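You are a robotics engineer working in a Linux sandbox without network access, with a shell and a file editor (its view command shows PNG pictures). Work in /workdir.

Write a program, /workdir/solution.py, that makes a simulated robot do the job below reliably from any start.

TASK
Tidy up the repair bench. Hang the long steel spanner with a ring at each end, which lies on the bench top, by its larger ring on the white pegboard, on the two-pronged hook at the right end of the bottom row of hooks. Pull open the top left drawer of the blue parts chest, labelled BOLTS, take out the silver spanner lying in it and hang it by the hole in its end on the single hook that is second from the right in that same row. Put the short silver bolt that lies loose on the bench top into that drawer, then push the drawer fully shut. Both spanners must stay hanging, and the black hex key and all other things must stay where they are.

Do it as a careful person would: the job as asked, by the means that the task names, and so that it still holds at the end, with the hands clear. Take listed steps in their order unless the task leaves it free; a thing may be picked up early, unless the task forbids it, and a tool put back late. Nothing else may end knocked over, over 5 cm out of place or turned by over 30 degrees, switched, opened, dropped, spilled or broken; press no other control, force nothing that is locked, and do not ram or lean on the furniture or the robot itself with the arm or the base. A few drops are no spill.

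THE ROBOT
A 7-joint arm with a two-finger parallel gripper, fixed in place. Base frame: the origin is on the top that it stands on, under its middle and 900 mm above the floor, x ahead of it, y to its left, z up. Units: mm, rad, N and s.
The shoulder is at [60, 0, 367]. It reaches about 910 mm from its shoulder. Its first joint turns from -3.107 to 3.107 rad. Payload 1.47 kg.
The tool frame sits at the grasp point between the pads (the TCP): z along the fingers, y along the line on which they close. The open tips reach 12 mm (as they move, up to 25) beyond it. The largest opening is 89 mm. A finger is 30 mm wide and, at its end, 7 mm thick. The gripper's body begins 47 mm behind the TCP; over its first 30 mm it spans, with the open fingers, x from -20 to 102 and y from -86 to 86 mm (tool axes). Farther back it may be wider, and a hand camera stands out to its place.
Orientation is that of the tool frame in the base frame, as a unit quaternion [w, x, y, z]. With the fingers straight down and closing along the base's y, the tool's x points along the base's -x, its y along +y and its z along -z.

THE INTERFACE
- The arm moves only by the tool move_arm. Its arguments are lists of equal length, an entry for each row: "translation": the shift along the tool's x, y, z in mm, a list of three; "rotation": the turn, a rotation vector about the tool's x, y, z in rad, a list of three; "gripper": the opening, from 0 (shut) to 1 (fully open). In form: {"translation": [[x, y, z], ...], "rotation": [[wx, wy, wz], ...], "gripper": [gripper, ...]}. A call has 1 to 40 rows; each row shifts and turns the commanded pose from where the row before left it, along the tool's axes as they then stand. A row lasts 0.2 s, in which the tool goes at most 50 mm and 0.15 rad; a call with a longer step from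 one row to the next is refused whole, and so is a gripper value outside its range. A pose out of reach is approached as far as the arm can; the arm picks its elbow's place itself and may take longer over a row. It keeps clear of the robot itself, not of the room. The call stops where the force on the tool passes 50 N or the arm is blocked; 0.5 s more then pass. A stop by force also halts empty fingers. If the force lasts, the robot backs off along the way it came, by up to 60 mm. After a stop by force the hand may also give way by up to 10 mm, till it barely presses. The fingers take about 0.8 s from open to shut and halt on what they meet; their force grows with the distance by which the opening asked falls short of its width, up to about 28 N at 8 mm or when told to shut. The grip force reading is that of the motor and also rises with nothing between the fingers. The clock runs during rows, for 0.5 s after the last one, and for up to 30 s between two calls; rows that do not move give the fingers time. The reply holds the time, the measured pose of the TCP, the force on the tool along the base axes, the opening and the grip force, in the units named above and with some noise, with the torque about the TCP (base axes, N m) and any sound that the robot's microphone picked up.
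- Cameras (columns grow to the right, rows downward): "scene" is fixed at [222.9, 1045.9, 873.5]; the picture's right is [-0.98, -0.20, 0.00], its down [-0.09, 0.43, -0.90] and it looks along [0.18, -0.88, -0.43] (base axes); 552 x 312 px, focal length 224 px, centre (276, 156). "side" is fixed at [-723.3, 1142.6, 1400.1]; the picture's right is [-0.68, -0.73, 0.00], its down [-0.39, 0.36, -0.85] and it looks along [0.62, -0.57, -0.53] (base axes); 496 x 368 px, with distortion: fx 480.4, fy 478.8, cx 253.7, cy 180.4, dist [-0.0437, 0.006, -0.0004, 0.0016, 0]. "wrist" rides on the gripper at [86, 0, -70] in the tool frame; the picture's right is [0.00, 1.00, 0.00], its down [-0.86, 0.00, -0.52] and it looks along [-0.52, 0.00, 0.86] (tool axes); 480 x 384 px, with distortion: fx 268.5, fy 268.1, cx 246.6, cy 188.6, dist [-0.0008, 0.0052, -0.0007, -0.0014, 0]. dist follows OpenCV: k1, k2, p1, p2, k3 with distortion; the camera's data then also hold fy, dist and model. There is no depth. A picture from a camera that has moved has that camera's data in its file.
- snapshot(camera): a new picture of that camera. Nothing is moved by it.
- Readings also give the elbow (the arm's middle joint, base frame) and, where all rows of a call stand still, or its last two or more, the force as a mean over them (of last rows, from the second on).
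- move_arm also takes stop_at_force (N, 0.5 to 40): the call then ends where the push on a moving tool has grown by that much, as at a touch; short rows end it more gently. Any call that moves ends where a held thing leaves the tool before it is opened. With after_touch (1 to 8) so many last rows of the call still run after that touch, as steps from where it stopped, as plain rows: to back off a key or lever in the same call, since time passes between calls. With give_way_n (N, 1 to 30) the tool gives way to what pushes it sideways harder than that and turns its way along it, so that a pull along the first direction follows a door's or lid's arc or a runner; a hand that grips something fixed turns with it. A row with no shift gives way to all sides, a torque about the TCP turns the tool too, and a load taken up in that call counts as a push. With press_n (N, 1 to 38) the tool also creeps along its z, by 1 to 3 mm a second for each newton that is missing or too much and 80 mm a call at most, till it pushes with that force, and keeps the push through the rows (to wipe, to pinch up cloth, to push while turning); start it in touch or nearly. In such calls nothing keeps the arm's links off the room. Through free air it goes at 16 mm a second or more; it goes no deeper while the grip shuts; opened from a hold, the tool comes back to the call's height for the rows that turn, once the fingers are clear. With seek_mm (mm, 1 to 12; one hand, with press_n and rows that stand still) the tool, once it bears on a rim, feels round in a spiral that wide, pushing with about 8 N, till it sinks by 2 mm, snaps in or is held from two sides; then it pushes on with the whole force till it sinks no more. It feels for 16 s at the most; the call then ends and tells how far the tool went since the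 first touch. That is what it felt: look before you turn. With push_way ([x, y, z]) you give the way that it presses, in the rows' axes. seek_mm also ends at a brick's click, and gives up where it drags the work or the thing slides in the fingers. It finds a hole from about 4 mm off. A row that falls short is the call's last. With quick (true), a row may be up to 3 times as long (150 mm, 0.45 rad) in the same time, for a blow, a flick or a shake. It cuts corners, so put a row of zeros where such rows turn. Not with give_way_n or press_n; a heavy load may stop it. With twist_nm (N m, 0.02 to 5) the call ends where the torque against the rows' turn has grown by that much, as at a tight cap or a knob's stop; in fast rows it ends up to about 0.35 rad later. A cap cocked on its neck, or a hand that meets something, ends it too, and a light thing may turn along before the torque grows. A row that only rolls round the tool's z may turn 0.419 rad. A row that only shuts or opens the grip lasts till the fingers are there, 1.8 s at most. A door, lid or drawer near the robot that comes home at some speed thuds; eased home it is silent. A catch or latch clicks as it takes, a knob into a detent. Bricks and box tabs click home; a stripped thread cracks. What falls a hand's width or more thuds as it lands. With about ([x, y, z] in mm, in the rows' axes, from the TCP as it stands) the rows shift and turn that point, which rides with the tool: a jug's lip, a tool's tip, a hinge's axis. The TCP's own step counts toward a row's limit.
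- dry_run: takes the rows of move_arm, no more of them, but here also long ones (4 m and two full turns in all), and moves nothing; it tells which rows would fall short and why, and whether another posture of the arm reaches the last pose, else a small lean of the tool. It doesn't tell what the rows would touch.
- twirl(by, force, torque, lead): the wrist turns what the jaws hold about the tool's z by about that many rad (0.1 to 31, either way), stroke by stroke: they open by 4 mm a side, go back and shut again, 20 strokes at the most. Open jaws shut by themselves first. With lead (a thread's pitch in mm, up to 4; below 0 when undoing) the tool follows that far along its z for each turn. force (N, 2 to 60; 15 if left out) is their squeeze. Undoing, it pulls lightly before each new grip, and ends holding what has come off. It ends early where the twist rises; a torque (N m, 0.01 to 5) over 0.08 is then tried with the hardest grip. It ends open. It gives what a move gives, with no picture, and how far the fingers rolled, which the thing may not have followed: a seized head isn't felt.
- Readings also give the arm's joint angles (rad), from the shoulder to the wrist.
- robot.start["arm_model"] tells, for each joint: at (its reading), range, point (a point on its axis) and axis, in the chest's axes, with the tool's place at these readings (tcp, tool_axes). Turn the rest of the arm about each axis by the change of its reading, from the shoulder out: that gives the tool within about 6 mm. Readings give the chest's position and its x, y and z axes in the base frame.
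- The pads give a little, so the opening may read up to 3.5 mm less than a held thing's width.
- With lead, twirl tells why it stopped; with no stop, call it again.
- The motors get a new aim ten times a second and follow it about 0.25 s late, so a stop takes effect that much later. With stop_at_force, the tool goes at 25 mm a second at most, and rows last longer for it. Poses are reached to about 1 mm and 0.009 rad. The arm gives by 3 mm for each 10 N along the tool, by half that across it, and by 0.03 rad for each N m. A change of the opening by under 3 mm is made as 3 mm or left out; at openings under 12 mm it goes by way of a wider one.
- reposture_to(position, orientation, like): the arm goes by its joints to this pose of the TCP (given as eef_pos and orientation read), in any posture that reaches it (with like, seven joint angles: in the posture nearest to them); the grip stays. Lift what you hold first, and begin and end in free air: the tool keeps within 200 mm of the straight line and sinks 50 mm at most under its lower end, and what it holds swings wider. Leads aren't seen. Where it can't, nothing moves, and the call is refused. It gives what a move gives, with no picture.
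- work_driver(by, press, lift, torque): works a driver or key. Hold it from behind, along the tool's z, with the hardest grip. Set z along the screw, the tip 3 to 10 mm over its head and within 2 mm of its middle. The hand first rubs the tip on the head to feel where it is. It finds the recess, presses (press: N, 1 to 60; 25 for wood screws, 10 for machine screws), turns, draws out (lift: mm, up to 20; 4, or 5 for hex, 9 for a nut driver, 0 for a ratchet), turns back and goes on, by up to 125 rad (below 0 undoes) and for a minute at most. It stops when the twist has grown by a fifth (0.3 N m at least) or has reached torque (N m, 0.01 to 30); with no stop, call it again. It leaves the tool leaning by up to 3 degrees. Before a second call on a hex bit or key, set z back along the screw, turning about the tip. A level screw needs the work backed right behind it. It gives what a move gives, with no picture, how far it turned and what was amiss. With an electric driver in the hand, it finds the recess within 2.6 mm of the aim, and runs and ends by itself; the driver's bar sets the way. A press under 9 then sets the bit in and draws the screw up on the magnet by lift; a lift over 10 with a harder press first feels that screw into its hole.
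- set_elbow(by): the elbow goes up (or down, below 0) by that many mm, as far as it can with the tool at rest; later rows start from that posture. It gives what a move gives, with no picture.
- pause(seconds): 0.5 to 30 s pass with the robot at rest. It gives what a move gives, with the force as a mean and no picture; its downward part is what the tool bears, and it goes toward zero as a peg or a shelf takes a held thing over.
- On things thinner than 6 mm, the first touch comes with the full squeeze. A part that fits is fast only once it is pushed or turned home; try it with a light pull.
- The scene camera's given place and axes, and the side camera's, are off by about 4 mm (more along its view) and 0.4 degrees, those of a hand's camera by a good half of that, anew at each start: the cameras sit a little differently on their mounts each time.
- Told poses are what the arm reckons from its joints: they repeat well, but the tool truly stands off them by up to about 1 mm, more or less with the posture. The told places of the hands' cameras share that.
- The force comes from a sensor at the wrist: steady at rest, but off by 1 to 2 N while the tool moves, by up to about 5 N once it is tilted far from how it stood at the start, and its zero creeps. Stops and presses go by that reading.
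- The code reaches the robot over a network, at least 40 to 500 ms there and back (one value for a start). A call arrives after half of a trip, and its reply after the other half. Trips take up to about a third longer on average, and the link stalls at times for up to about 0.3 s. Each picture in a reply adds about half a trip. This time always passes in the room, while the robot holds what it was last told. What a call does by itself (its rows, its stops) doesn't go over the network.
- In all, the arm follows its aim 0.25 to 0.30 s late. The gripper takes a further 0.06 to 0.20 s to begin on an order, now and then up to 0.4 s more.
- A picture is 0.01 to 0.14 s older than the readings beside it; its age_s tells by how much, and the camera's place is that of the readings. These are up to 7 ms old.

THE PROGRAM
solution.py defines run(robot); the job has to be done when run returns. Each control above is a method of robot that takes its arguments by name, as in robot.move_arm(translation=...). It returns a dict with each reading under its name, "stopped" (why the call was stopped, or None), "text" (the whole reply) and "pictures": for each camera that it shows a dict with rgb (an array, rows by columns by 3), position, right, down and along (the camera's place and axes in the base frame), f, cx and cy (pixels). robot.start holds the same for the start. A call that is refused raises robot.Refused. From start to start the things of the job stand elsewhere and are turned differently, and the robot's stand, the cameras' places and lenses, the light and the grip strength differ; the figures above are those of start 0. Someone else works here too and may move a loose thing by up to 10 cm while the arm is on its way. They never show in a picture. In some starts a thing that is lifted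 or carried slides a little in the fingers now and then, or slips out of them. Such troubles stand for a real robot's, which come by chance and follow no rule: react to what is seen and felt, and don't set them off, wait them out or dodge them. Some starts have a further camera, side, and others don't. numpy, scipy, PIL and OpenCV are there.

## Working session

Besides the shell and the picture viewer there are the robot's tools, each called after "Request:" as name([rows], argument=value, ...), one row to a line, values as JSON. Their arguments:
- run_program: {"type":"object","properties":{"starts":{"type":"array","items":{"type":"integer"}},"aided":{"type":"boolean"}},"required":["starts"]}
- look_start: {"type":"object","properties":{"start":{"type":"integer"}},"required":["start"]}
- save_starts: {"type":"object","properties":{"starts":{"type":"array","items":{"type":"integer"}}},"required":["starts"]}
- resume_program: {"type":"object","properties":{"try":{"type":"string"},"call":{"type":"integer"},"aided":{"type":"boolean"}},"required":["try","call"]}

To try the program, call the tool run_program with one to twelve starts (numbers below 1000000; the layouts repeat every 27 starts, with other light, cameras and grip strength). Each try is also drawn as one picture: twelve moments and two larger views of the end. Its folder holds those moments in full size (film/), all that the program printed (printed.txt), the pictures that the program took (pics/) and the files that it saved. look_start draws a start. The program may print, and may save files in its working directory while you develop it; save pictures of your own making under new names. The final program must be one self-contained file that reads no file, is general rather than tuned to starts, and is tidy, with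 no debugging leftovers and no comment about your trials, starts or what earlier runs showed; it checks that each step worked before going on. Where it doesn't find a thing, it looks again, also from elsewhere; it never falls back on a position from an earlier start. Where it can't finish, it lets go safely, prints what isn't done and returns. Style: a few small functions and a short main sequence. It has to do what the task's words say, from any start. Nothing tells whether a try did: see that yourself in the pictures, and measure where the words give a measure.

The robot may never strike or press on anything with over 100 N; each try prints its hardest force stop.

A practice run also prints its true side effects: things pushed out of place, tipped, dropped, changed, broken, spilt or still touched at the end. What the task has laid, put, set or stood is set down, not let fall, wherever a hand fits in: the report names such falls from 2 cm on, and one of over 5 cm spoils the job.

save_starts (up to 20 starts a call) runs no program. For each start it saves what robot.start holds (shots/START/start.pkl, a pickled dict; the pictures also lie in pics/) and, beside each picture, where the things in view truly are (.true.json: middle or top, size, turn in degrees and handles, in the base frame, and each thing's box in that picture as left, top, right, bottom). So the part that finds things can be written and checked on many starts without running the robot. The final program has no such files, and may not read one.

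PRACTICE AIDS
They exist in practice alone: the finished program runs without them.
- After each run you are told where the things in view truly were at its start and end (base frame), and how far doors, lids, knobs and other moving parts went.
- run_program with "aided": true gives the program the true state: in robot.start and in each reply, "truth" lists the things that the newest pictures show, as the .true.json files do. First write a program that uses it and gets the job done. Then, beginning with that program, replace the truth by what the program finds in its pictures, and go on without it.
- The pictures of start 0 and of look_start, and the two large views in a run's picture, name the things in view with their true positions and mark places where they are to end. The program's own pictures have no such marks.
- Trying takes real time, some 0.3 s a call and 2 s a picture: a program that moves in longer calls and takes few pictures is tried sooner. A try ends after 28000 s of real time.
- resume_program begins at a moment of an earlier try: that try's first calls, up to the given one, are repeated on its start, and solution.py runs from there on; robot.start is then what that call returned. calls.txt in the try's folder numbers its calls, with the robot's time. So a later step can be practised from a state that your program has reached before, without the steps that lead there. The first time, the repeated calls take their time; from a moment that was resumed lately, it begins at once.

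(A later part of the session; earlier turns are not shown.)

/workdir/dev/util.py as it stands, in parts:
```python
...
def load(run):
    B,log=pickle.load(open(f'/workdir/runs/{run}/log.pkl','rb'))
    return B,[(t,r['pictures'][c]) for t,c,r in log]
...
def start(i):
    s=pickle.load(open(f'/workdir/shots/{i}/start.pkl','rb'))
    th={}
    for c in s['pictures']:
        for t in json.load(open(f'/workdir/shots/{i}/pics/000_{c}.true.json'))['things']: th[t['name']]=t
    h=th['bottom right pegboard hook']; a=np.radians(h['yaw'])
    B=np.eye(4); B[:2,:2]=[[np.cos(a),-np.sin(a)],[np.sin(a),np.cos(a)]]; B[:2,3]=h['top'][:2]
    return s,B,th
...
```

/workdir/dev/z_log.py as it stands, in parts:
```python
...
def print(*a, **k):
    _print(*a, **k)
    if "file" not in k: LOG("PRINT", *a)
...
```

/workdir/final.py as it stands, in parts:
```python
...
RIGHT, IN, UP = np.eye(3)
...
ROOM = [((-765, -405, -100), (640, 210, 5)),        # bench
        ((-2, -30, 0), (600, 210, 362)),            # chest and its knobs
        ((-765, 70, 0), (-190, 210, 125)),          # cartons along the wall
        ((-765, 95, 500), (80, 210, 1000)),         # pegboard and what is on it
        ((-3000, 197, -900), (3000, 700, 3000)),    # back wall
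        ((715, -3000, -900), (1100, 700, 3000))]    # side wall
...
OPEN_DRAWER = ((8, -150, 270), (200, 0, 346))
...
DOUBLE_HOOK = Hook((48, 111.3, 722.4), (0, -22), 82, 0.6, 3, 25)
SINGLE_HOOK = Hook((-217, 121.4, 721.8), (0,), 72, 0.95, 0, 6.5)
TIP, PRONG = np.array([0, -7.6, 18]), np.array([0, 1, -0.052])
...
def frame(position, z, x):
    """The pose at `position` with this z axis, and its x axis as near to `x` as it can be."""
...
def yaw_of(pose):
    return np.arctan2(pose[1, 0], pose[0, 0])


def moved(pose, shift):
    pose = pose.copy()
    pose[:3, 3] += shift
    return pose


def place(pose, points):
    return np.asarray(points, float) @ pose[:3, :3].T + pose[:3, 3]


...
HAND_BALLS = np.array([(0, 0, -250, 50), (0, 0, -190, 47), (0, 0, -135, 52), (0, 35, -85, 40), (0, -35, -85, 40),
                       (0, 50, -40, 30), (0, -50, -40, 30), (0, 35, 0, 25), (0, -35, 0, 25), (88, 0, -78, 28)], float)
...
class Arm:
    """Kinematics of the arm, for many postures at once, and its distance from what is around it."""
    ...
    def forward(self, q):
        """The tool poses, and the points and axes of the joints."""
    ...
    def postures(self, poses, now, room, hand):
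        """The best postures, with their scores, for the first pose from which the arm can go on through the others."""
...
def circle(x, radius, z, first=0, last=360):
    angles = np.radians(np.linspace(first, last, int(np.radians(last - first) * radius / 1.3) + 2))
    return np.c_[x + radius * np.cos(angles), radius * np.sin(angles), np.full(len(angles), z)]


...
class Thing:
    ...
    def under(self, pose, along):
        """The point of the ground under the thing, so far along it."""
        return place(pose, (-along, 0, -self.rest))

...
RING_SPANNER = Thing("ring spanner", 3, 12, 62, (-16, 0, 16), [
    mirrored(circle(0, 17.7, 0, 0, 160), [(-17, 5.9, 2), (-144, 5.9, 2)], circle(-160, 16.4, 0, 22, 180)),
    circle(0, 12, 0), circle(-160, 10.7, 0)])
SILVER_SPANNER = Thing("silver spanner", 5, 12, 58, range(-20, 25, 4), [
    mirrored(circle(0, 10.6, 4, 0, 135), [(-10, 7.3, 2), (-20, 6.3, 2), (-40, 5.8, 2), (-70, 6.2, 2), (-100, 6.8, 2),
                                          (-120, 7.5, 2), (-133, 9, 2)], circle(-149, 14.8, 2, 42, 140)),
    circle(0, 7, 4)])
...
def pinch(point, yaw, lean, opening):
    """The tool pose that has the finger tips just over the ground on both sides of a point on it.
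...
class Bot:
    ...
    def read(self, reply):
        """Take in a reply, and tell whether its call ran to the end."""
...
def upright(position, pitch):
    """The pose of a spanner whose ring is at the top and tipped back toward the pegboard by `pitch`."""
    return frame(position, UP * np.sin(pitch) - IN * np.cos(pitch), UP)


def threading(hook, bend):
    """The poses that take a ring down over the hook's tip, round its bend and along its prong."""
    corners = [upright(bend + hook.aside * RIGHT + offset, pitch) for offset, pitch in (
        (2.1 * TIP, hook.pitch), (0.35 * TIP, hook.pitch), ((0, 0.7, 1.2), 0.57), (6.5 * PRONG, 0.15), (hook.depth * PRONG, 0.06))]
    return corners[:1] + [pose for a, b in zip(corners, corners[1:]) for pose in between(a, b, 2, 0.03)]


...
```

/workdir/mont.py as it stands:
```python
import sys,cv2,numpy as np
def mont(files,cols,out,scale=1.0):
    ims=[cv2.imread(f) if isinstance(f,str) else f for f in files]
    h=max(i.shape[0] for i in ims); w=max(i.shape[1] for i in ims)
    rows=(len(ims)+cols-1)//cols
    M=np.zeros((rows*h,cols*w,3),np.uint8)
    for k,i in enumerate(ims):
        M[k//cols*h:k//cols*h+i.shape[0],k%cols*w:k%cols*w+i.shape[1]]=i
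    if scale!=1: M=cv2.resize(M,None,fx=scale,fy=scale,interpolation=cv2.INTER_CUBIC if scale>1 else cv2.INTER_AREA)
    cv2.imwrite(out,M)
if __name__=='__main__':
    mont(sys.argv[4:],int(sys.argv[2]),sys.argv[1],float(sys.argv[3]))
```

Request:
run_program(starts=[0], aided=true)

```text
start 0: the program ran to its end; ended at 566 s after 252 calls; force stops 0; side effects: none; picture: runs/009_start0/film.png
truly, at the start (base frame, mm): 19 mm ring spanner middle [339.0, 298.0, 3.0], turned -135.0 degrees; bottom right pegboard hook top [532.0, 8.0, 723.0], turned -135.0 degrees; bolts drawer middle [442.0, 4.0, 297.0], slid to 0.0 (shut 0.0, open 120.0); bottom third pegboard hook top [717.0, 182.0, 723.0], turned -135.0 degrees; axle bolt middle [369.0, 429.0, 9.0], turned 95.0 degrees; inner tube box middle [657.0, 121.0, 588.0], turned -135.0 degrees; 13 mm ring spanner middle [537.0, 3.0, 854.0], turned -135.0 degrees; nuts drawer middle [304.0, -134.0, 297.0], slid to 0.0 (shut 0.0, open 120.0); caps drawer middle [442.0, 4.0, 207.0], slid to 0.0 (shut 0.0, open 120.0); 15 mm ring spanner middle [663.0, 129.0, 848.0], turned -135.0 degrees; brake pads box middle [742.0, 206.0, 558.0], turned -135.0 degrees; links drawer middle [304.0, -134.0, 207.0], slid to 0.0 (shut 0.0, open 120.0)
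truly, at the end (base frame, mm): 19 mm ring spanner middle [526.0, -1.0, 633.0], turned 48.0 degrees; bottom right pegboard hook top [532.0, 8.0, 723.0], turned -135.0 degrees; bolts drawer middle [357.0, 88.0, 297.0], slid to 120.0 (shut 0.0, open 120.0); spanner middle [401.0, -24.0, 364.0], turned -104.0 degrees; bottom third pegboard hook top [717.0, 182.0, 723.0], turned -135.0 degrees; axle bolt middle [369.0, 429.0, 9.0], turned 95.0 degrees; bolts drawer top [343.0, 103.0, 278.0], turned -135.0 degrees; cross screwdriver middle [141.0, 240.0, 15.0], turned -125.0 degrees; hex key middle [530.0, 346.0, 3.0], turned -115.0 degrees
truly, parts that move: bolts drawer slides from 0 (shut) to 120 (open) mm: 0 at the start, 0 to 120 on the way, 120 at the end; nuts drawer slides from 0 (shut) to 120 (open) mm: 0 at the start, 0 to 0 on the way, 0 at the end; caps drawer slides from 0 (shut) to 120 (open) mm: 0 at the start, 0 to 0 on the way, 0 at the end; links drawer slides from 0 (shut) to 120 (open) mm: 0 at the start, 0 to 0 on the way, 0 at the end; spokes drawer slides from 0 (shut) to 120 (open) mm: 0 at the start, 0 to 0 on the way, 0 at the end; spacers drawer slides from 0 (shut) to 120 (open) mm: 0 at the start, 0 to 0 on the way, 0 at the end; pads drawer slides from 0 (shut) to 120 (open) mm: 0 at the start, 0 to 0 on the way, 0 at the end; bearings drawer slides from 0 (shut) to 120 (open) mm: 0 at the start, 0 to 0 on the way, 0 at the end
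Trouble: the silver spanner slipped out of the fingers
Trouble: the arm found no way
Trouble: the arm found no way
Trouble: the silver spanner could not be taken
Trouble: the silver spanner could not be taken
Trouble: the silver spanner could not be taken
Not done: hang the silver spanner; put the bolt into the drawer; shut the drawer
```

```bash
cd /workdir; wc -l dev/p_*.py; cut -c1-210 $(ls -d runs/* | tail -1)/dbg.txt | grep -v truth | head -150
```

```text
  131 dev/p_arm.py
  113 dev/p_bot.py
   81 dev/p_find.py
  142 dev/p_grasp.py
  100 dev/p_head.py
  299 dev/p_task.py
   88 dev/p_things.py
   91 dev/p_vis.py
 1045 total
   FIT#0 __init__<_i score 1.48 at [ 0.1 -1.2  0.1] yaw -0.6 d [ 0.1 -1.2  0.1] [ 0.   0.  -0.6]
   FIT#1 fit<find_bench score 0.46 at [456.1 131.    0. ] yaw -134.4 d [ 9.2 -3.5  0. ] [0.  0.  0.6]
1 6s move<go 5 [145.2 -60.2 589.6] F [-0.1  0.1  0.4] op 88.8 0.1  
2 9s follow<travel R [-113.1 -114.8  384.6] F [ 0.3 -0.3 -0.5] op 88.8 0.2 [1.3, 0.2, -0.9, 1.7, 0.5, 1.4, -2.0] 
   FIT#2 fit<find_bench score 0.37 at [456.6 131.2   0. ] yaw -134.4 d [-0.6  0.3  0. ] [ 0.   0.  -0.1]
4 14s follow<travel R [-112.5 -115.3  384.4] F [ 0.6 -0.1 -0.4] op 88.8 0.1 [1.3, 0.2, -0.9, 1.7, 0.5, 1.4, -2.0] 
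   CAND ring spanner | [ -35.1 -281.3    3. ] yaw -89.4 1.30 | [159.1  14.6   3. ] yaw 173.8 0.58 | [ -35.8 -280.6    3. ] yaw 168.8 0.54
   FIT#3 search<pick_up score 0.64 at [ -33.4 -277.3    3. ] yaw -90.1 d [-4.   1.8  0. ] [ 0.   0.  -0.7]
     large ring first 0.20
6 23s follow<travel R [ -33.  -215.3  155.9] F [-0.3  0.1  0.1] op 88.8 0.2 [1.6, 0.1, -0.7, 2.5, 0.2, 0.6, -1.6] 
7 24s grip<straddle 1 [ -33.  -215.3  155.7] F [-0.5  0.2  0.2] op 31.6 0.0  
   FIT#4 sight<straddle score 0.66 at [ -36.6 -280.6    3. ] yaw -90.3 d [ 3.4 -3.2  0. ] [ 0.   0.  -0.2]
     large ring first 0.32
9 31s move<go 9 [ -36.6 -218.4   60.7] F [-0.4  0.1  0.2] op 31.6 0.0  
   FIT#5 sight<straddle score 0.63 at [ -36.7 -280.3    3. ] yaw -90.0 d [-0.3 -0.1  0. ] [0.  0.  0.3]
     large ring first 0.27
11 34s move<touch 3 [ -36.6 -218.3   32.2] F [-0.1  0.3  0.5] op 31.6 0.1  
12 38s move<touch 17 [ -37.1 -218.2   25.2] F [-0.4  0.   0.9] op 31.6 0.1  stopped in row 10: the force on the tool changed by as much as was asked; t
13 39s move<straddle 2 [ -37.  -218.1   26. ] F [-0.5  0.2  0.5] op 31.6 0.0  
14 41s grip<pick_up 1 [ -36.9 -218.2   25.9] F [-0.8  0.2  0.5] op 11.9 27.9  
15 43s move<back_out 8 [ -35.9 -218.3  154.9] F [-0.6  0.4 -1.1] op 11.9 28.1  
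16 46s follow<travel R [ -67.6 -217.7  236.4] F [-0.6  0.1 -0.6] op 11.9 27.7 [1.6, 0.0, -0.7, 2.3, -0.3, 0.8, -0.8] 
17 48s follow<travel R [-107.1 -170.3  361.8] F [-0.7  0.3  0. ] op 11.9 28.0 [1.4, -0.1, -0.4, 2.1, -0.7, 1.1, 0.1] 
18 50s follow<travel R [-81.3 -52.4 504.6] F [-1.3  0.3  0.2] op 11.9 27.7 [1.2, -0.2, -0.3, 2.1, -1.2, 1.4, 0.9] 
19 52s follow<travel R [  3.4  25.8 693.8] F [-1.7  0.   0.4] op 11.9 27.1 [1.0, -0.4, -0.1, 2.0, -1.6, 1.7, 1.7] 
   FIT#6 measure_hold<aim_at_hook score 1.04 at [-0.2  0.  19.3] yaw -0.8 d [-0.2 -0.   3.2] [-1.   0.2  0.8]
21 56s move<go 6 [ 92.9  30.1 692.4] F [-1.6 -0.1  0.4] op 11.9 27.4  
   FIT#7 measure_hold<aim_at_hook score 1.06 at [ 0.6  0.6 18.3] yaw -1.1 d [ 0.6 -0.5  1. ] [-2.6  0.9  0.3]
   FIT#8 aim_at_hook<hang score 0.52 at [ 45.2 111.6 722.2] yaw -0.6 d [-2.8  0.3 -0.2] [ 0.   0.  -0.6]
23 59s move<go 6 [ 48.3  45.  719. ] F [-1.1  0.2  0.6] op 11.9 27.4  
   FIT#9 measure_hold<aim_at_hook score 0.99 at [-0.2  0.4 19.9] yaw -0.3 d [-0.2  0.2 -1.6] [ 3.  -1.7 -0.8]
   FIT#10 aim_at_hook<hang score 0.50 at [ 45.3 111.7 722.4] yaw -0.5 d [0.1 0.1 0.2] [ 0.   0.  -0.5]
25 63s move<go 2 [ 48.7  44.2 720.4] F [-0.8  0.4  0.5] op 11.9 27.9  
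26 72s move<hang 40 [ 47.6  95.7 662.7] F [-1.4 -0.1  0.3] op 11.9 27.4  
27 74s move<hang 8 [ 47.4 112.2 660.4] F [-1.4 -0.3  0.8] op 11.9 27.7  
28 78s move<hang 18 [ 47.2 112.5 652.7] F [-1.4  0.   2.2] op 11.9 28.1  stopped in row 12: the force on the tool changed by as much as was asked; t
29 79s grip<release 1 [ 47.3 112.6 652.7] F [-1.2  0.1  1.9] op 35.1 0.0  
30 81s move<back_out 5 [ 47.7  52.3 652.5] F [-1.7  0.   1.9] op 35.1 0.0  
31 83s move<go 3 [ 46.8   2.2 662.3] F [-1.6  0.1  1.5] op 88.8 0.1  
   FIT#11 hangs<hang score 0.97 at [ 45.7 134.5 713.2] yaw -76.5 d [-0.1  1.4  1.8] [ 5.  -2.4 -0.5]
33 87s follow<travel R [ 65.3 -24.  523.3] F [-1.2  0.4  1.3] op 88.8 0.1 [1.4, -0.7, -0.2, 2.4, -1.2, 1.8, 0.4] 
34 90s follow<travel R [104.5 -97.9 379.7] F [-1.1  0.4  1.3] op 88.8 0.0 [1.7, -0.8, -0.5, 2.6, -0.9, 1.8, -0.9] 
   FIT#12 see_drawer<slide_drawer score 0.78 at [458.3 133.7   1. ] yaw -135.2 d [-2.9 -0.6  1. ] [ 0.   0.  -0.7]
   FIT#13 see_drawer<slide_drawer score 0.52 at [456.7 135.3   1. ] yaw -135.2 d [ 0.  57.8  0. ] [0. 0. 0.]
36 93s move<go 3 [103.9 -58.4 331.7] F [-0.9  0.4  1.3] op 45.1 0.1  
37 96s move<slide_drawer 5 [103.8 -35.8 303.9] F [-1.3  0.2  1.5] op 44.8 0.1  
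38 97s grip<slide_drawer 1 [103.4 -36.  303.9] F [-3.8 -0.3  1.6] op 18.1 27.7  
39 103s move<slide_drawer 9 [ 103.6 -144.4  303.6] F [-1.8  3.6  4.9] op 18.1 28.1  
40 106s move<slide_drawer 13 [ 103.6 -155.8  303.7] F [-1.7  0.7  1.3] op 18.1 27.7  stopped in row 10: the force on the tool changed by as much as was asked; t
41 107s grip<slide_drawer 1 [ 103.5 -155.7  303.7] F [-0.8  0.4  1.2] op 45.1 0.0  
42 110s move<back_out 7 [ 104.3 -221.4  379.9] F [-0.8  0.1  1.2] op 45.1 0.1  
   FIT#14 see_drawer<slide_drawer score 0.42 at [372.7 219.8   1. ] yaw -135.2 d [  0.  -61.4   0. ] [0. 0. 0.]
44 113s follow<travel R [  72.6 -180.4  421.4] F [-1.1  0.6  0.6] op 45.1 0.0 [1.6, -0.7, -0.4, 2.3, -0.6, 1.6, -0.8] 
45 115s follow<travel R [136.3 -43.1 442.3] F [-0.1 -0.4 -0.3] op 45.1 0.1 [1.2, -1.1, -0.7, 2.3, -0.3, 1.5, -0.9] 
46 117s grip<look_at 1 [136.2 -43.1 442.6] F [-0.1 -0.3 -0.1] op 88.3 0.1  
   CAND silver spanner | [ 27.1 -64.  283. ] yaw 180.0 0.75 | [ 39.1  40.  283. ] yaw 180.0 0.59 | [ 188.9 -122.   283. ] yaw 0.0 0.54
   FIT#15 search<pick_up score 0.80 at [ 29.3 -65.2 283. ] yaw -179.6 d [-2.2  1.2  0. ] [0.  0.  0.4]
48 120s follow<travel R [ 94.8 -56.2 421.7] F [-0.1 -0.   0.1] op 88.3 0.0 [1.3, -0.8, -0.7, 2.3, -0.4, 1.5, -1.0] 
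49 122s grip<straddle 1 [ 95.3 -56.1 421.6] F [-0.1 -0.1 -0.1] op 88.3 0.1  
   FIT#16 sight<straddle score 0.62 at [ 29.4 -66.5 283. ] yaw -179.1 d [-0.1  1.3  0. ] [0.  0.  0.5]
51 128s move<go 9 [ 92.2 -62.3 327.3] F [-0.4 -0.3  0.1] op 88.3 0.1  
   FIT#17 sight<straddle score 0.57 at [ 28.1 -64.9 283. ] yaw 179.9 d [ 1.2 -1.6  0. ] [ 0.  0. -1.]
53 131s move<touch 3 [ 89.3 -64.6 299.9] F [-0.5  0.4  0.3] op 88.3 0.0  
54 134s move<touch 18 [ 89.1 -64.6 292.9] F [ 0.5 -0.2  0.9] op 88.8 0.3  stopped in row 10: the force on the tool changed by as much as was asked; t
55 135s move<straddle 2 [ 89.1 -64.7 293.9] F [ 0.1 -0.1  0.2] op 88.3 0.0  
56 142s move<pick_up 26 [ 95.8 -53.9 305.2] F [-0.6 -0.1 -0.1] op 20.8 0.1  
57 144s grip<pick_up 1 [ 95.8 -53.9 305.1] F [-0.6 -0.   0. ] op 25.7 0.0  
58 146s move<back_out 8 [ 95.5 -54.4 435.2] F [-0.6  0.1  0.1] op 25.7 0.0  
59 148s follow<travel R [136.2 -43.1 442.3] F [-0.1 -0.4 -0.1] op 25.7 0.0 [1.2, -1.1, -0.7, 2.3, -0.3, 1.5, -0.8] 
60 150s grip<look_at 1 [136.1 -43.1 442.4] F [-0.3 -0.4 -0.3] op 88.8 0.1  
   CAND silver spanner | [  55.4 -108.1  283. ] yaw -126.6 0.82 | [ 39.1  40.  283. ] yaw 180.0 0.59 | [ 188.9 -122.   283. ] yaw 0.0 0.50
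   FIT#18 search<pick_up score 0.91 at [  56.9 -107.9  283. ] yaw -125.8 d [-1.1  1.1  0. ] [0.  0.  0.7]
62 154s follow<travel R [ 89.8 -61.4 434. ] F [-0.7 -0.1  0. ] op 88.8 0.0 [1.3, -0.8, -0.6, 2.2, -0.4, 1.6, -0.9] 
63 156s grip<straddle 1 [ 90.2 -61.1 433.8] F [-0.6 -0.   0. ] op 26.5 0.1  
   FIT#19 sight<straddle score 0.81 at [  56.1 -107.9  283. ] yaw -126.0 d [ 0.5 -0.6  0. ] [ 0.   0.  -0.2]
65 162s move<go 9 [ 91.1 -61.4 338.9] F [-0.5 -0.2  0.1] op 26.5 0.0  
   FIT#20 sight<straddle score 0.65 at [  55.2 -108.9  283. ] yaw -126.2 d [ 1.4 -0.2  0. ] [ 0.   0.  -0.2]
67 165s move<touch 3 [ 89.7 -61.4 310.5] F [-0.3 -0.1  0.5] op 26.5 0.1  
68 168s move<touch 17 [ 89.2 -61.7 304.4] F [-0.4  0.1  0.8] op 26.5 0.0  stopped in row 10: the force on the tool changed by as much as was asked; t
69 170s move<straddle 2 [ 89.3 -61.6 305.3] F [-0.7 -0.   0. ] op 26.5 0.0  
70 171s grip<pick_up 1 [ 89.3 -61.6 305.3] F [-0.7 -0.   0. ] op 13.2 27.8  
71 174s move<back_out 13 [ 87.5 -62.7 344.2] F [-0.7 -0.1  0.1] op 0.0 20.7  stopped in row 7: the held thing left the tool; the commanded pose is now t
PRINT Trouble: the silver spanner slipped out of the fingers
72 176s follow<travel R [136.2 -43.3 443.3] F [-0.3 -0.6 -0.6] op 0.0 21.1 [1.2, -1.1, -0.7, 2.3, -0.3, 1.5, -0.9] 
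73 178s grip<look_at 1 [135.9 -43.3 443. ] F [-0.4 -0.5 -0.6] op 88.8 0.1  
   CAND silver spanner | [ 41.9 -96.6 283. ] yaw -143.4 0.79 | [ 39.1  40.  283. ] yaw 180.0 0.59 | [ 188.9 -122.   283. ] yaw 0.0 0.55
   FIT#21 search<pick_up score 0.90 at [ 41.2 -96.3 283. ] yaw -144.6 d [ 0.4 -0.6  0. ] [ 0.   0.  -1.2]
75 181s follow<travel R [ 98.9 -54.8 434.4] F [ 0.1 -0.1 -0.5] op 88.8 0.0 [1.1, -0.8, -0.6, 2.3, -0.3, 1.5, -0.7] 
76 183s grip<straddle 1 [ 99.1 -55.  434.3] F [-0.1 -0.2 -0.1] op 25.9 0.0  
   FIT#22 sight<straddle score 0.90 at [ 40.4 -96.1 283. ] yaw -144.7 d [ 0.5 -0.7  0. ] [ 0.   0.  -0.1]
78 189s move<go 9 [ 88.1 -62.8 340.5] F [-0.2 -0.4  0.3] op 25.9 0.0  
   FIT#23 sight<straddle score 0.79 at [ 39.8 -96.2 283. ] yaw -144.8 d [ 0.5 -0.2  0. ] [ 0.   0.  -0.1]
80 193s move<touch 3 [ 84.4 -65.1 312.9] F [-0.1 -0.1  0. ] op 25.9 0.1  
81 196s move<touch 18 [ 83.1 -65.7 306.2] F [-0.1 -0.2  0.4] op 25.9 0.0  stopped in row 10: the force on the tool changed by as much as was asked; t
82 197s move<straddle 2 [ 83.1 -65.7 307.5] F [-0.2 -0.1 -0.3] op 25.9 0.0  
83 199s grip<pick_up 1 [ 83.1 -65.7 307.4] F [-0.4  0.1 -0.5] op 13.2 27.9  
84 202s move<back_out 10 [ 84.2 -66.6 440.5] F [-0.3 -0.1 -0.7] op 13.2 28.0  
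PRINT Trouble: the arm found no way
PRINT Trouble: the arm found no way
85 207s follow<travel R [151.5  25.8 507.3] F [-0.1 -0.3 -1.1] op 13.2 27.9 [1.1, -0.8, -0.7, 1.9, -0.3, 1.8, -0.9] 
86 208s follow<travel R [146.7  68.3 513.6] F [-0.4 -0.5 -1.4] op 13.2 28.2 [1.1, -0.7, -0.7, 1.9, -0.4, 1.7, -0.9] 
87 214s move<touch 10 [132.3  59.1 393.3] F [ 0.  -0.1 -0.5] op 13.2 28.8  
88 217s move<touch 18 [131.1  59.2 387.4] F [ 0.2 -0.5  0.4] op 13.2 28.2  stopped in row 10: the force on the tool changed by as much as was asked; t
89 219s grip<release 1 [131.   59.2 387.4] F [ 0.  -0.3  0. ] op 24.3 0.0  
90 222s move<back_out 8 [148.   69.1 514.2] F [-0.5 -0.1 -0.2] op 24.3 0.1  
91 224s follow<travel R [152.6  31.5 522.2] F [-0.2 -0.5 -0.7] op 24.3 0.0 [0.9, -0.7, -0.6, 2.0, -0.2, 1.7, -1.1] 
92 225s follow<travel R [135.6 -43.4 442.8] F [-0.1 -0.4 -0.6] op 24.3 0.0 [0.5, -0.8, -0.3, 2.4, 0.1, 1.4, -1.4] 
93 227s grip<look_at 1 [135.8 -43.2 443.1] F [-0.2 -0.2 -0.6] op 88.8 0.0  
   CAND silver spanner | [ 39.1  40.  283. ] yaw 180.0 0.59 | [ 188.9 -122.   283. ] yaw 0.0 0.54 | [  70.7 -107.2  283. ] yaw -67.5 0.12
   FIT#24 search<pick_up score 0.22 at [ 34.   39.9 283. ] yaw -177.6 d [5.2 0.1 0. ] [0.  0.  2.4]
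95 231s follow<travel R [135.8 -43.2 443.1] F [ 0.  -0.3 -0.4] op 88.8 0.1 [0.5, -0.8, -0.3, 2.4, 0.1, 1.4, -1.4] 
   CAND silver spanner | [ 39.1  40.  283. ] yaw 180.0 0.59 | [ 188.9 -122.   283. ] yaw 0.0 0.54 | [  70.7 -107.2  283. ] yaw -67.5 0.12
   FIT#25 search<pick_up score 0.23 at [ 44.1  37.3 283. ] yaw -178.7 d [-4.9  2.7  0. ] [0.  0.  1.3]
97 235s follow<travel R [135.8 -43.2 443.1] F [-0.2 -0.2 -0.6] op 88.8 0.1 [0.5, -0.8, -0.3, 2.4, 0.1, 1.4, -1.4] 
   CAND silver spanner | [ 39.1  40.  283. ] yaw 180.0 0.59 | [ 188.9 -122.   283. ] yaw 0.0 0.55 | [  70.7 -107.2  283. ] yaw -67.5 0.12
   FIT#26 search<pick_up score 0.37 at [ 188.1 -121.6  283. ] yaw 0.9 d [-0.7  0.4  0. ] [0.  0.  0.9]
99 239s follow<travel R [138.9 -94.2 439. ] F [-0.1  0.1 -0.7] op 88.8 0.1 [1.0, -0.9, -0.4, 2.4, -0.2, 1.6, -2.1] 
100 241s follow<travel R [ 130.1 -122.6  434.2] F [-0.5 -0.1  0.2] op 88.8 0.1 [1.4, -1.0, -0.5, 2.3, -0.4, 1.7, -2.9] 
101 243s grip<straddle 1 [ 130.3 -122.6  433.9] F [-0.5  0.1  0.3] op 25.9 0.0  
   FIT#27 sight<straddle score 0.26 at [ 184.5 -113.8  283. ] yaw -2.6 d [-3.5  7.8  0. ] [ 0.   0.  -3.5]
103 247s follow<travel R [138.3 -93.5 438.5] F [-0.2 -0.4  0.1] op 25.9 0.0 [1.0, -0.9, -0.4, 2.4, -0.2, 1.6, -2.1] 
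104 249s follow<travel R [136.  -43.  442.6] F [ 0.4 -0.2 -0.2] op 25.9 0.0 [0.5, -0.8, -0.3, 2.4, 0.1, 1.4, -1.4] 
105 251s grip<look_at 1 [136.2 -42.8 442.8] F [ 0.1 -0.3 -0.4] op 88.3 0.0  
   CAND silver spanner | [ 39.1  40.  283. ] yaw 180.0 0.59 | [ 188.9 -122.   283. ] yaw 0.0 0.54 | [  70.7 -107.2  283. ] yaw -67.5 0.12
   FIT#28 search<pick_up score 0.36 at [ 189.1 -121.7  283. ] yaw 1.0 d [0.2 0.3 0. ] [0. 0. 1.]
107 256s follow<travel R [139.6 -93.7 439.5] F [-0.1 -0.  -0.3] op 88.3 0.1 [1.0, -0.9, -0.4, 2.3, -0.2, 1.6, -2.1] 
108 258s follow<travel R [ 130.9 -122.9  434.2] F [-0.4 -0.1  0.3] op 88.3 0.1 [1.5, -1.0, -0.5, 2.3, -0.4, 1.7, -2.9] 
109 259s grip<straddle 1 [ 131.3 -122.8  434. ] F [-0.4 -0.1  0.3] op 25.7 0.1  
   FIT#29 sight<straddle score 0.25 at [ 182.2 -114.   283. ] yaw -2.5 d [-6.7  7.8  0. ] [ 0.   0.  -3.4]
111 263s follow<travel R [138.9 -93.3 438.8] F [-0.1 -0.4 -0.2] op 25.7 0.1 [1.0, -0.9, -0.4, 2.3, -0.2, 1.6, -2.1] 
112 265s follow<travel R [136.  -42.6 442. ] F [-0.1 -0.7 -0.4] op 25.7 0.0 [0.5, -0.8, -0.3, 2.4, 0.1, 1.4, -1.4] 
113 267s grip<look_at 1 [136.2 -43.  442.1] F [ 0.  -0.4 -0.5] op 88.8 0.0  
   CAND silver spanner | [ 39.1  40.  283. ] yaw 180.0 0.59 | [ 188.9 -122.   283. ] yaw 0.0 0.54 | [  70.7 -107.2  283. ] yaw -67.5 0.12
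115 270s follow<travel R [135.1 -13.8 472.4] F [ 0.  -0.4 -0.5] op 88.8 0.1 [0.5, -0.7, -0.4, 2.2, 0.1, 1.5, -1.4] 
   CAND silver spanner | [ 188.9 -122.   283. ] yaw 0.0 0.53 | [ 25.9  11.  283. ] yaw -171.6 0.42 | [ 39.1  40.  283. ] yaw 180.0 0.37
117 275s follow<travel R [-18.8 -90.1 422.5] F [ 0.2 -0.2 -0.5] op 88.8 0.1 [0.6, -0.4, -0.2, 2.2, 0.2, 1.2, -1.3] 
118 276s follow<travel R [ -88.1 -124.2  384.7] F [ 0.1 -0.3 -0.2] op 88.8 0.1 [0.7, -0.2, -0.2, 2.1, 0.3, 1.0, -1.2] 
   CAND silver spanner | [ 136.9 -404.     5. ] yaw 0.0 0.92 | [  17.1 -404.     5. ] yaw 180.0 0.91 | [-187.1  200.     5. ] yaw 0.0 0.91
   FIT#30 search<pick_up score 0.35 at [ 134.7 -400.7    5. ] yaw 0.6 d [-2.2  3.3  0. ] [0.  0.  0.6]
120 284s follow<travel R [  27.2 -377.1  192.7] F [0.  0.  0.1] op 88.8 0.0 [1.1, -0.0, 0.2, 2.5, 0.1, 0.6, -2.3] 
121 286s follow<travel R [  76.3 -400.7  155.6] F [-0.2 -0.1  0.1] op 88.8 0.0 [1.1, 0.0, 0.3, 2.6, -0.0, 0.5, -2.5] 
122 288s grip<straddle 1 [  76.5 -400.7  155.5] F [-0.1 -0.3  0.2] op 31.6 0.0  
   FIT#31 sight<straddle score 0.26 at [ 136.  -405.9    5. ] yaw 0.6 d [ 1.2 -5.2  0. ] [0.  0.  0.1]
124 292s follow<travel R [ -55.8 -202.8  467.5] F [-0.2 -0.6 -0.3] op 31.6 0.1 [0.8, -0.4, -0.1, 2.2, 0.2, 1.0, -2.0] 
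125 294s follow<travel R [136.5 -43.6 441.5] F [ 0.2 -0.2 -0.5] op 31.6 0.0 [0.4, -0.8, -0.3, 2.4, 0.2, 1.5, -1.4] 
126 297s grip<look_at 1 [135.6 -42.8 442.3] F [-0.1 -0.6 -0.4] op 88.8 0.0  
   CAND silver spanner | [ 39.1  40.  283. ] yaw 180.0 0.59 | [ 188.9 -122.   283. ] yaw 0.0 0.54 | [  70.7 -107.2  283. ] yaw -67.5 0.12
128 300s follow<travel R [134.9 -13.6 472.8] F [ 0.2 -0.2  0.6] op 88.8 0.0 [0.4, -0.7, -0.3, 2.2, 0.1, 1.5, -1.5] 
   CAND silver spanner | [ 188.9 -122.   283. ] yaw 0.0 0.53 | [ 25.9  11.  283. ] yaw -171.6 0.42 | [ 39.1  40.  283. ] yaw 180.0 0.37
130 304s follow<travel R [ 29.7 -65.3 450.6] F [ 0.1 -0.6 -0.1] op 88.8 0.1 [0.5, -0.5, -0.2, 2.2, 0.2, 1.3, -1.4] 
```

```bash
cd /workdir; cat > dev/showfits.py <<'E'
import sys,pickle,glob,cv2,numpy as np
sys.path.insert(0,'/workdir')
from mont import mont
run=glob.glob('/workdir/runs/'+sys.argv[1]+'*')[0] if '_' not in sys.argv[1] else '/workdir/runs/'+sys.argv[1]
S=pickle.load(open(run+'/log.pkl','rb')); ims=[]; s=float(sys.argv[3])
for a in sys.argv[4:]:
    k,_,j=a.partition('.'); who,sc,vs=S['fits'][int(k)]; rgb,uv=vs[int(j or -1)]
    im=cv2.resize(np.ascontiguousarray(rgb[:,:,::-1]),None,fx=s,fy=s,interpolation=cv2.INTER_CUBIC)
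    for p in uv[:,0]: cv2.circle(im,tuple(np.int32(((p+.5)*s-.5)*8)),6,(0,255,0),-1,cv2.LINE_AA,3)
    cv2.putText(im,f'{a} {who} {sc:.2f}',(5,15),0,.5,(0,0,255),1); ims.append(im)
mont(ims,int(sys.argv[2]),'/workdir/v/a.png')
E
python dev/showfits.py 009_start0 3 1.1 5 6 8.0 8.1 10 11 18 20 21; grep -n "truth spanner" runs/009_start0/dbg.txt | head -12; tail -3 runs/009_start0/dbg.txt
```

```text
77:     truth spanner [104.8 -63.7 283. ] 0 1
84:     truth spanner [104.8 -63.7 283. ] 0 1
89:     truth spanner [104.8 -63.7 283. ] 0 1
101:     truth spanner [101.2 -46.1 283. ] 54 1
108:     truth spanner [101.2 -46.1 283. ] 54 1
113:     truth spanner [101.2 -46.1 283. ] 54 1
125:     truth spanner [102.7 -51.7 283. ] 35 1
132:     truth spanner [102.7 -51.7 283. ] 35 1
137:     truth spanner [102.7 -51.7 283. ] 35 1
157:     truth spanner [151.8  71.5 363. ] 31 1
163:     truth spanner [151.8  71.5 363. ] 31 1
169:     truth spanner [151.8  71.5 363. ] 31 1
PRINT Trouble: the silver spanner could not be taken
PRINT Not done: hang the silver spanner; put the bolt into the drawer; shut the drawer
cpu 130.741540136
```

View /workdir/v/a.png

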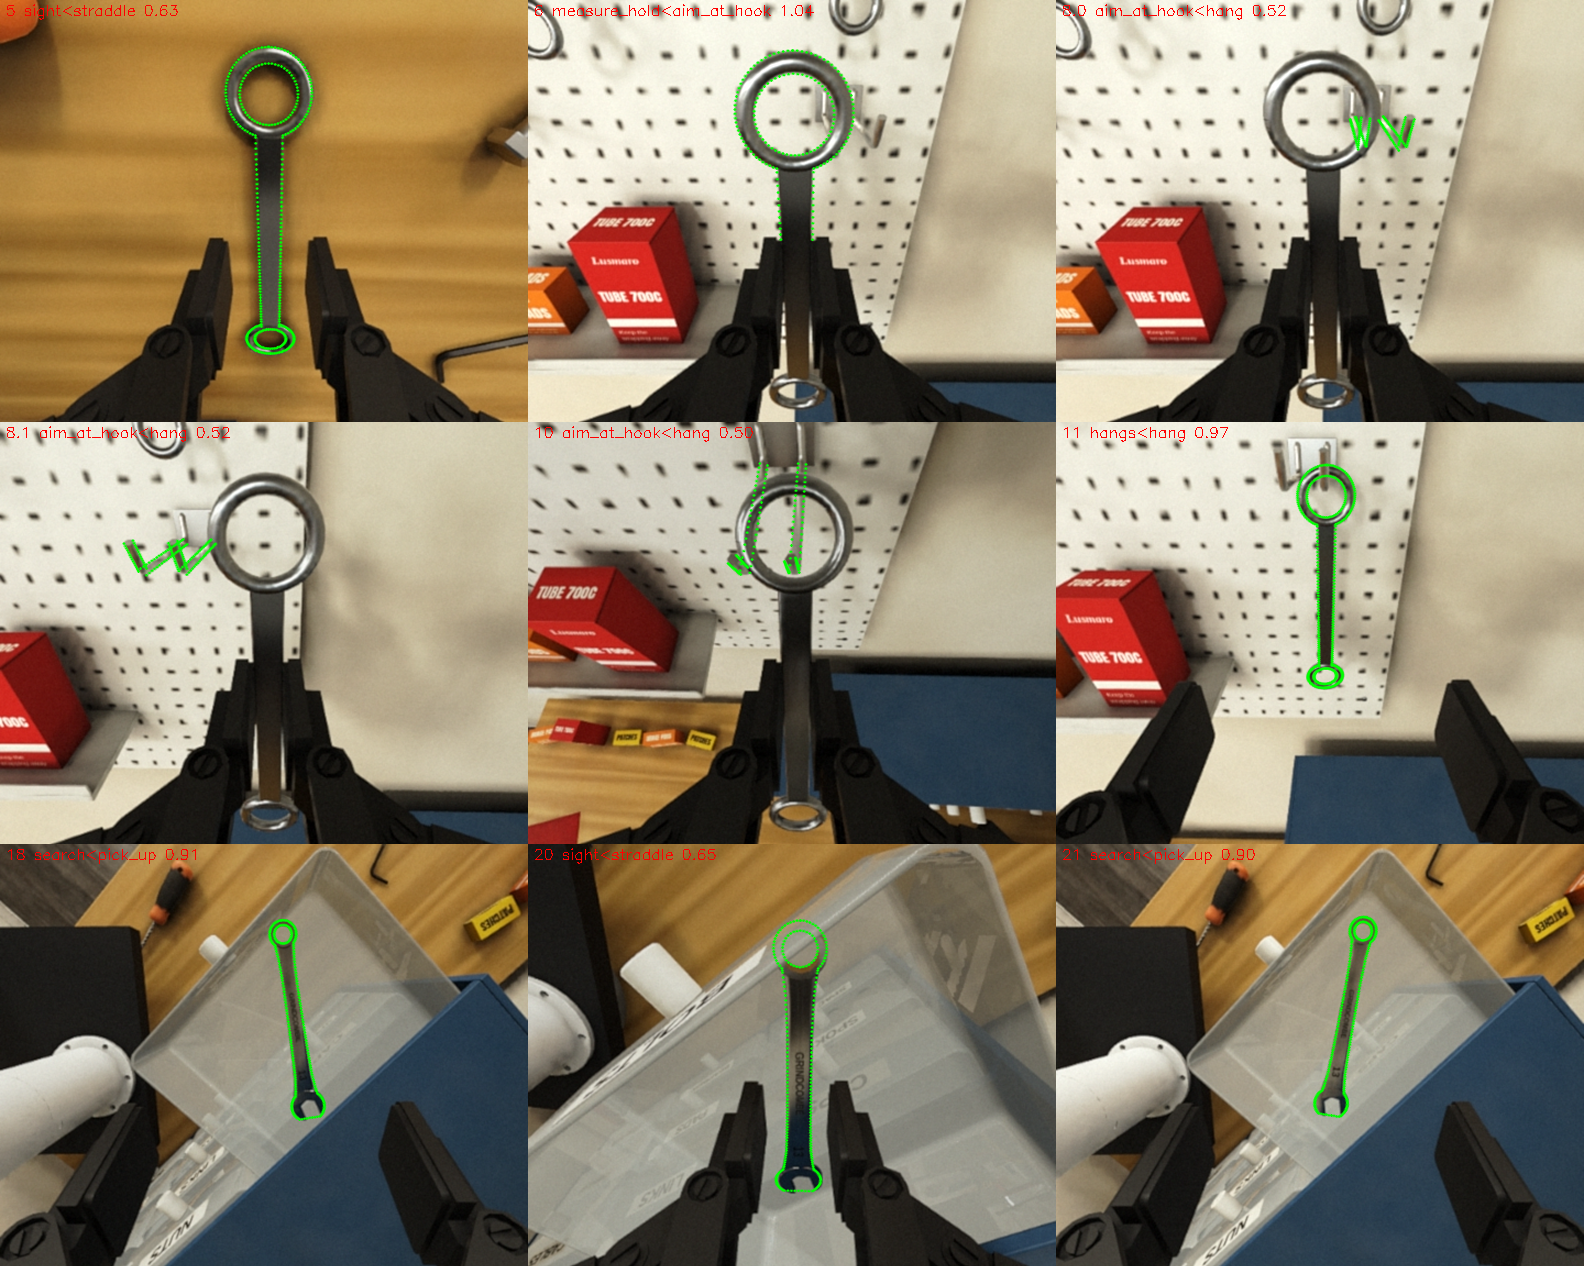

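```bash
cd /workdir; cat > dev/t_plan.py <<'E'
import sys; sys.path.insert(0,'/workdir/dev'); sys.path.insert(0,'/workdir')
from util import start
import time
exec(open('/workdir/final.py').read())
np.set_printoptions(precision=2,suppress=True,linewidth=160)
ORG=np.array([-37,-140.4,0])
for i in map(int,sys.argv[1:]):
    s,B,th=start(i); C=moved(B,B[:3,:3]@ORG); arm=Arm(s); room=(np.linalg.inv(C),ROOM+[OPEN_DRAWER]); now=np.array(s['joint angles'])
    print(i,'base',np.linalg.inv(C)[:2,3].round(),round(np.degrees(yaw_of(np.linalg.inv(C)))),end=' ')
    for thing,hook in ((RING_SPANNER,DOUBLE_HOOK),(SILVER_SPANNER,SINGLE_HOOK)):
      print('|',end=' ')
      for lean in (-.4,-.14,0,.4):
        P=frame((0,0,thing.rest),UP,RIGHT); held=np.linalg.inv(pinch(thing.under(P,thing.grip),0,lean,26))@P; inv=np.linalg.inv(held)
        hand=np.r_[HAND_BALLS,np.c_[place(held,np.outer(np.linspace(0,2,5),thing.middle)),np.full(5,22)]]
        bend=np.array(hook.bend); st=[upright(bend+TIP+(side,-55,15),0) for side in (45,-45)]; th_=threading(hook,bend)[::12]
        r=[arm.postures([C@p@inv for p in o+th_],now,room,hand) for o in (st,st[::-1])]
        print(*[round(x[0][0]) if x else '-' for x in r],end='; ')
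    print()
E
python dev/t_plan.py 0 1 2 3 4 5 9 12
```

```text
0 base [ 419. -230.] 135 | 33 33; 34 34; 35 34; 32 32; | - -; - -; - -; - -; 
1 base [-331. -281.] 0 | 51 50; 52 51; 53 52; 50 50; | 5 4; 23 33; 26 38; -3 -3; 
2 base [-532. -181.] 45 | 53 53; 54 54; - -; - -; | 50 47; 51 49; 48 46; - -; 
3 base [ 419. -231.] 180 | 34 34; 35 35; 36 36; 33 33; | - -; - -; - -; - -; 
4 base [-331. -280.] 45 | 48 45; 49 46; 49 47; 47 45; | 34 31; 42 39; 39 37; -6 -8; 
5 base [ 419. -230.] 135 | 35 34; 36 35; 36 36; 34 34; | - -; - -; - -; - -; 
9 base [-331. -281.] 90 | 50 48; 51 49; 51 49; 48 47; | 11 14; 41 39; 40 38; -3 -5; 
12 base [-331. -280.] 45 | 49 47; 50 49; 51 49; 49 47; | 36 33; 44 42; 42 40; -3 -4; 
```

```bash
cd /workdir; cat > dev/t_plan2.py <<'E'
import sys; sys.path.insert(0,'/workdir/dev'); sys.path.insert(0,'/workdir')
from util import start
exec(open('/workdir/final.py').read())
np.set_printoptions(precision=2,suppress=True,linewidth=160)
ORG=np.array([-37,-140.4,0])
bases={}
for i in range(27):
    s,B,th=start(i); C=moved(B,B[:3,:3]@ORG); Ci=np.linalg.inv(C); arm=Arm(s)
    bases.setdefault((*(Ci[:2,3]/10).round().astype(int).tolist(),round(np.degrees(yaw_of(Ci))/5)*5),[]).append(i)
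print(bases)
s,B,th=start(0); C=moved(B,B[:3,:3]@ORG); arm=Arm(s); now=np.array(s['joint angles'])
T,p,a=arm.forward(np.zeros((1,7))); print(T[0],p[0],a[0],arm.low,arm.high)
room=(np.linalg.inv(C),ROOM+[OPEN_DRAWER]); thing,hook=SILVER_SPANNER,SINGLE_HOOK; bend=np.array(hook.bend)
for lean in (-.4,0):
    P=frame((0,0,thing.rest),UP,RIGHT); held=np.linalg.inv(pinch(thing.under(P,thing.grip),0,lean,26))@P; inv=np.linalg.inv(held)
    for name,ps in [('st',[upright(bend+TIP+(side,-55,15),0) for side in (45,-45)]),('end',[upright(bend+6*PRONG,.06)]),('tip',[upright(bend+2.1*TIP,np.radians(a)) for a in (20,30,40,50)])]:
        r=[arm.postures([C@p@inv],now,room,HAND_BALLS[:3]) for p in ps]; print(lean,name,[round(x[0][0]) if x else '-' for x in r])
E
python dev/t_plan2.py
```

```text
{(42, -23, 135): [0, 5, 6, 7, 8, 13, 18, 23], (-33, -28, 0): [1], (-53, -18, 45): [2], (42, -23, 180): [3, 10, 16, 20, 25], (-33, -28, 45): [4, 12, 14, 17, 19, 21, 24, 26], (-33, -28, 90): [9, 11, 15, 22]}
[[  -1.      0.      0.    -40.76]
 [  -0.     -1.     -0.     -0.1 ]
 [   0.     -0.      1.   1249.31]] [[  60.1     0.    367.1 ]
 [  60.1     0.    367.1 ]
 [  60.1     0.04  660.09]
 [ 112.69    0.04  660.09]
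 [  35.24    0.04 1002.57]
 [  35.24    0.04 1002.57]
 [ -40.75   -0.03 1099.51]] [[ 0.  0.  1.]
 [ 0.  1.  0.]
 [ 0.  0.  1.]
 [ 0.  1.  0.]
 [ 0. -0.  1.]
 [ 0.  1.  0.]
 [ 0. -0.  1.]] [-3.05 -2.02 -3.05 -0.05 -3.05 -1.66 -3.05] [3.05 2.06 3.05 3.16 3.05 3.11 3.05]
-0.4 st [32, 32]
-0.4 end [31]
-0.4 tip [34, 36, '-', '-']
0 st [34, 35]
0 end [34]
0 tip ['-', '-', '-', '-']
```

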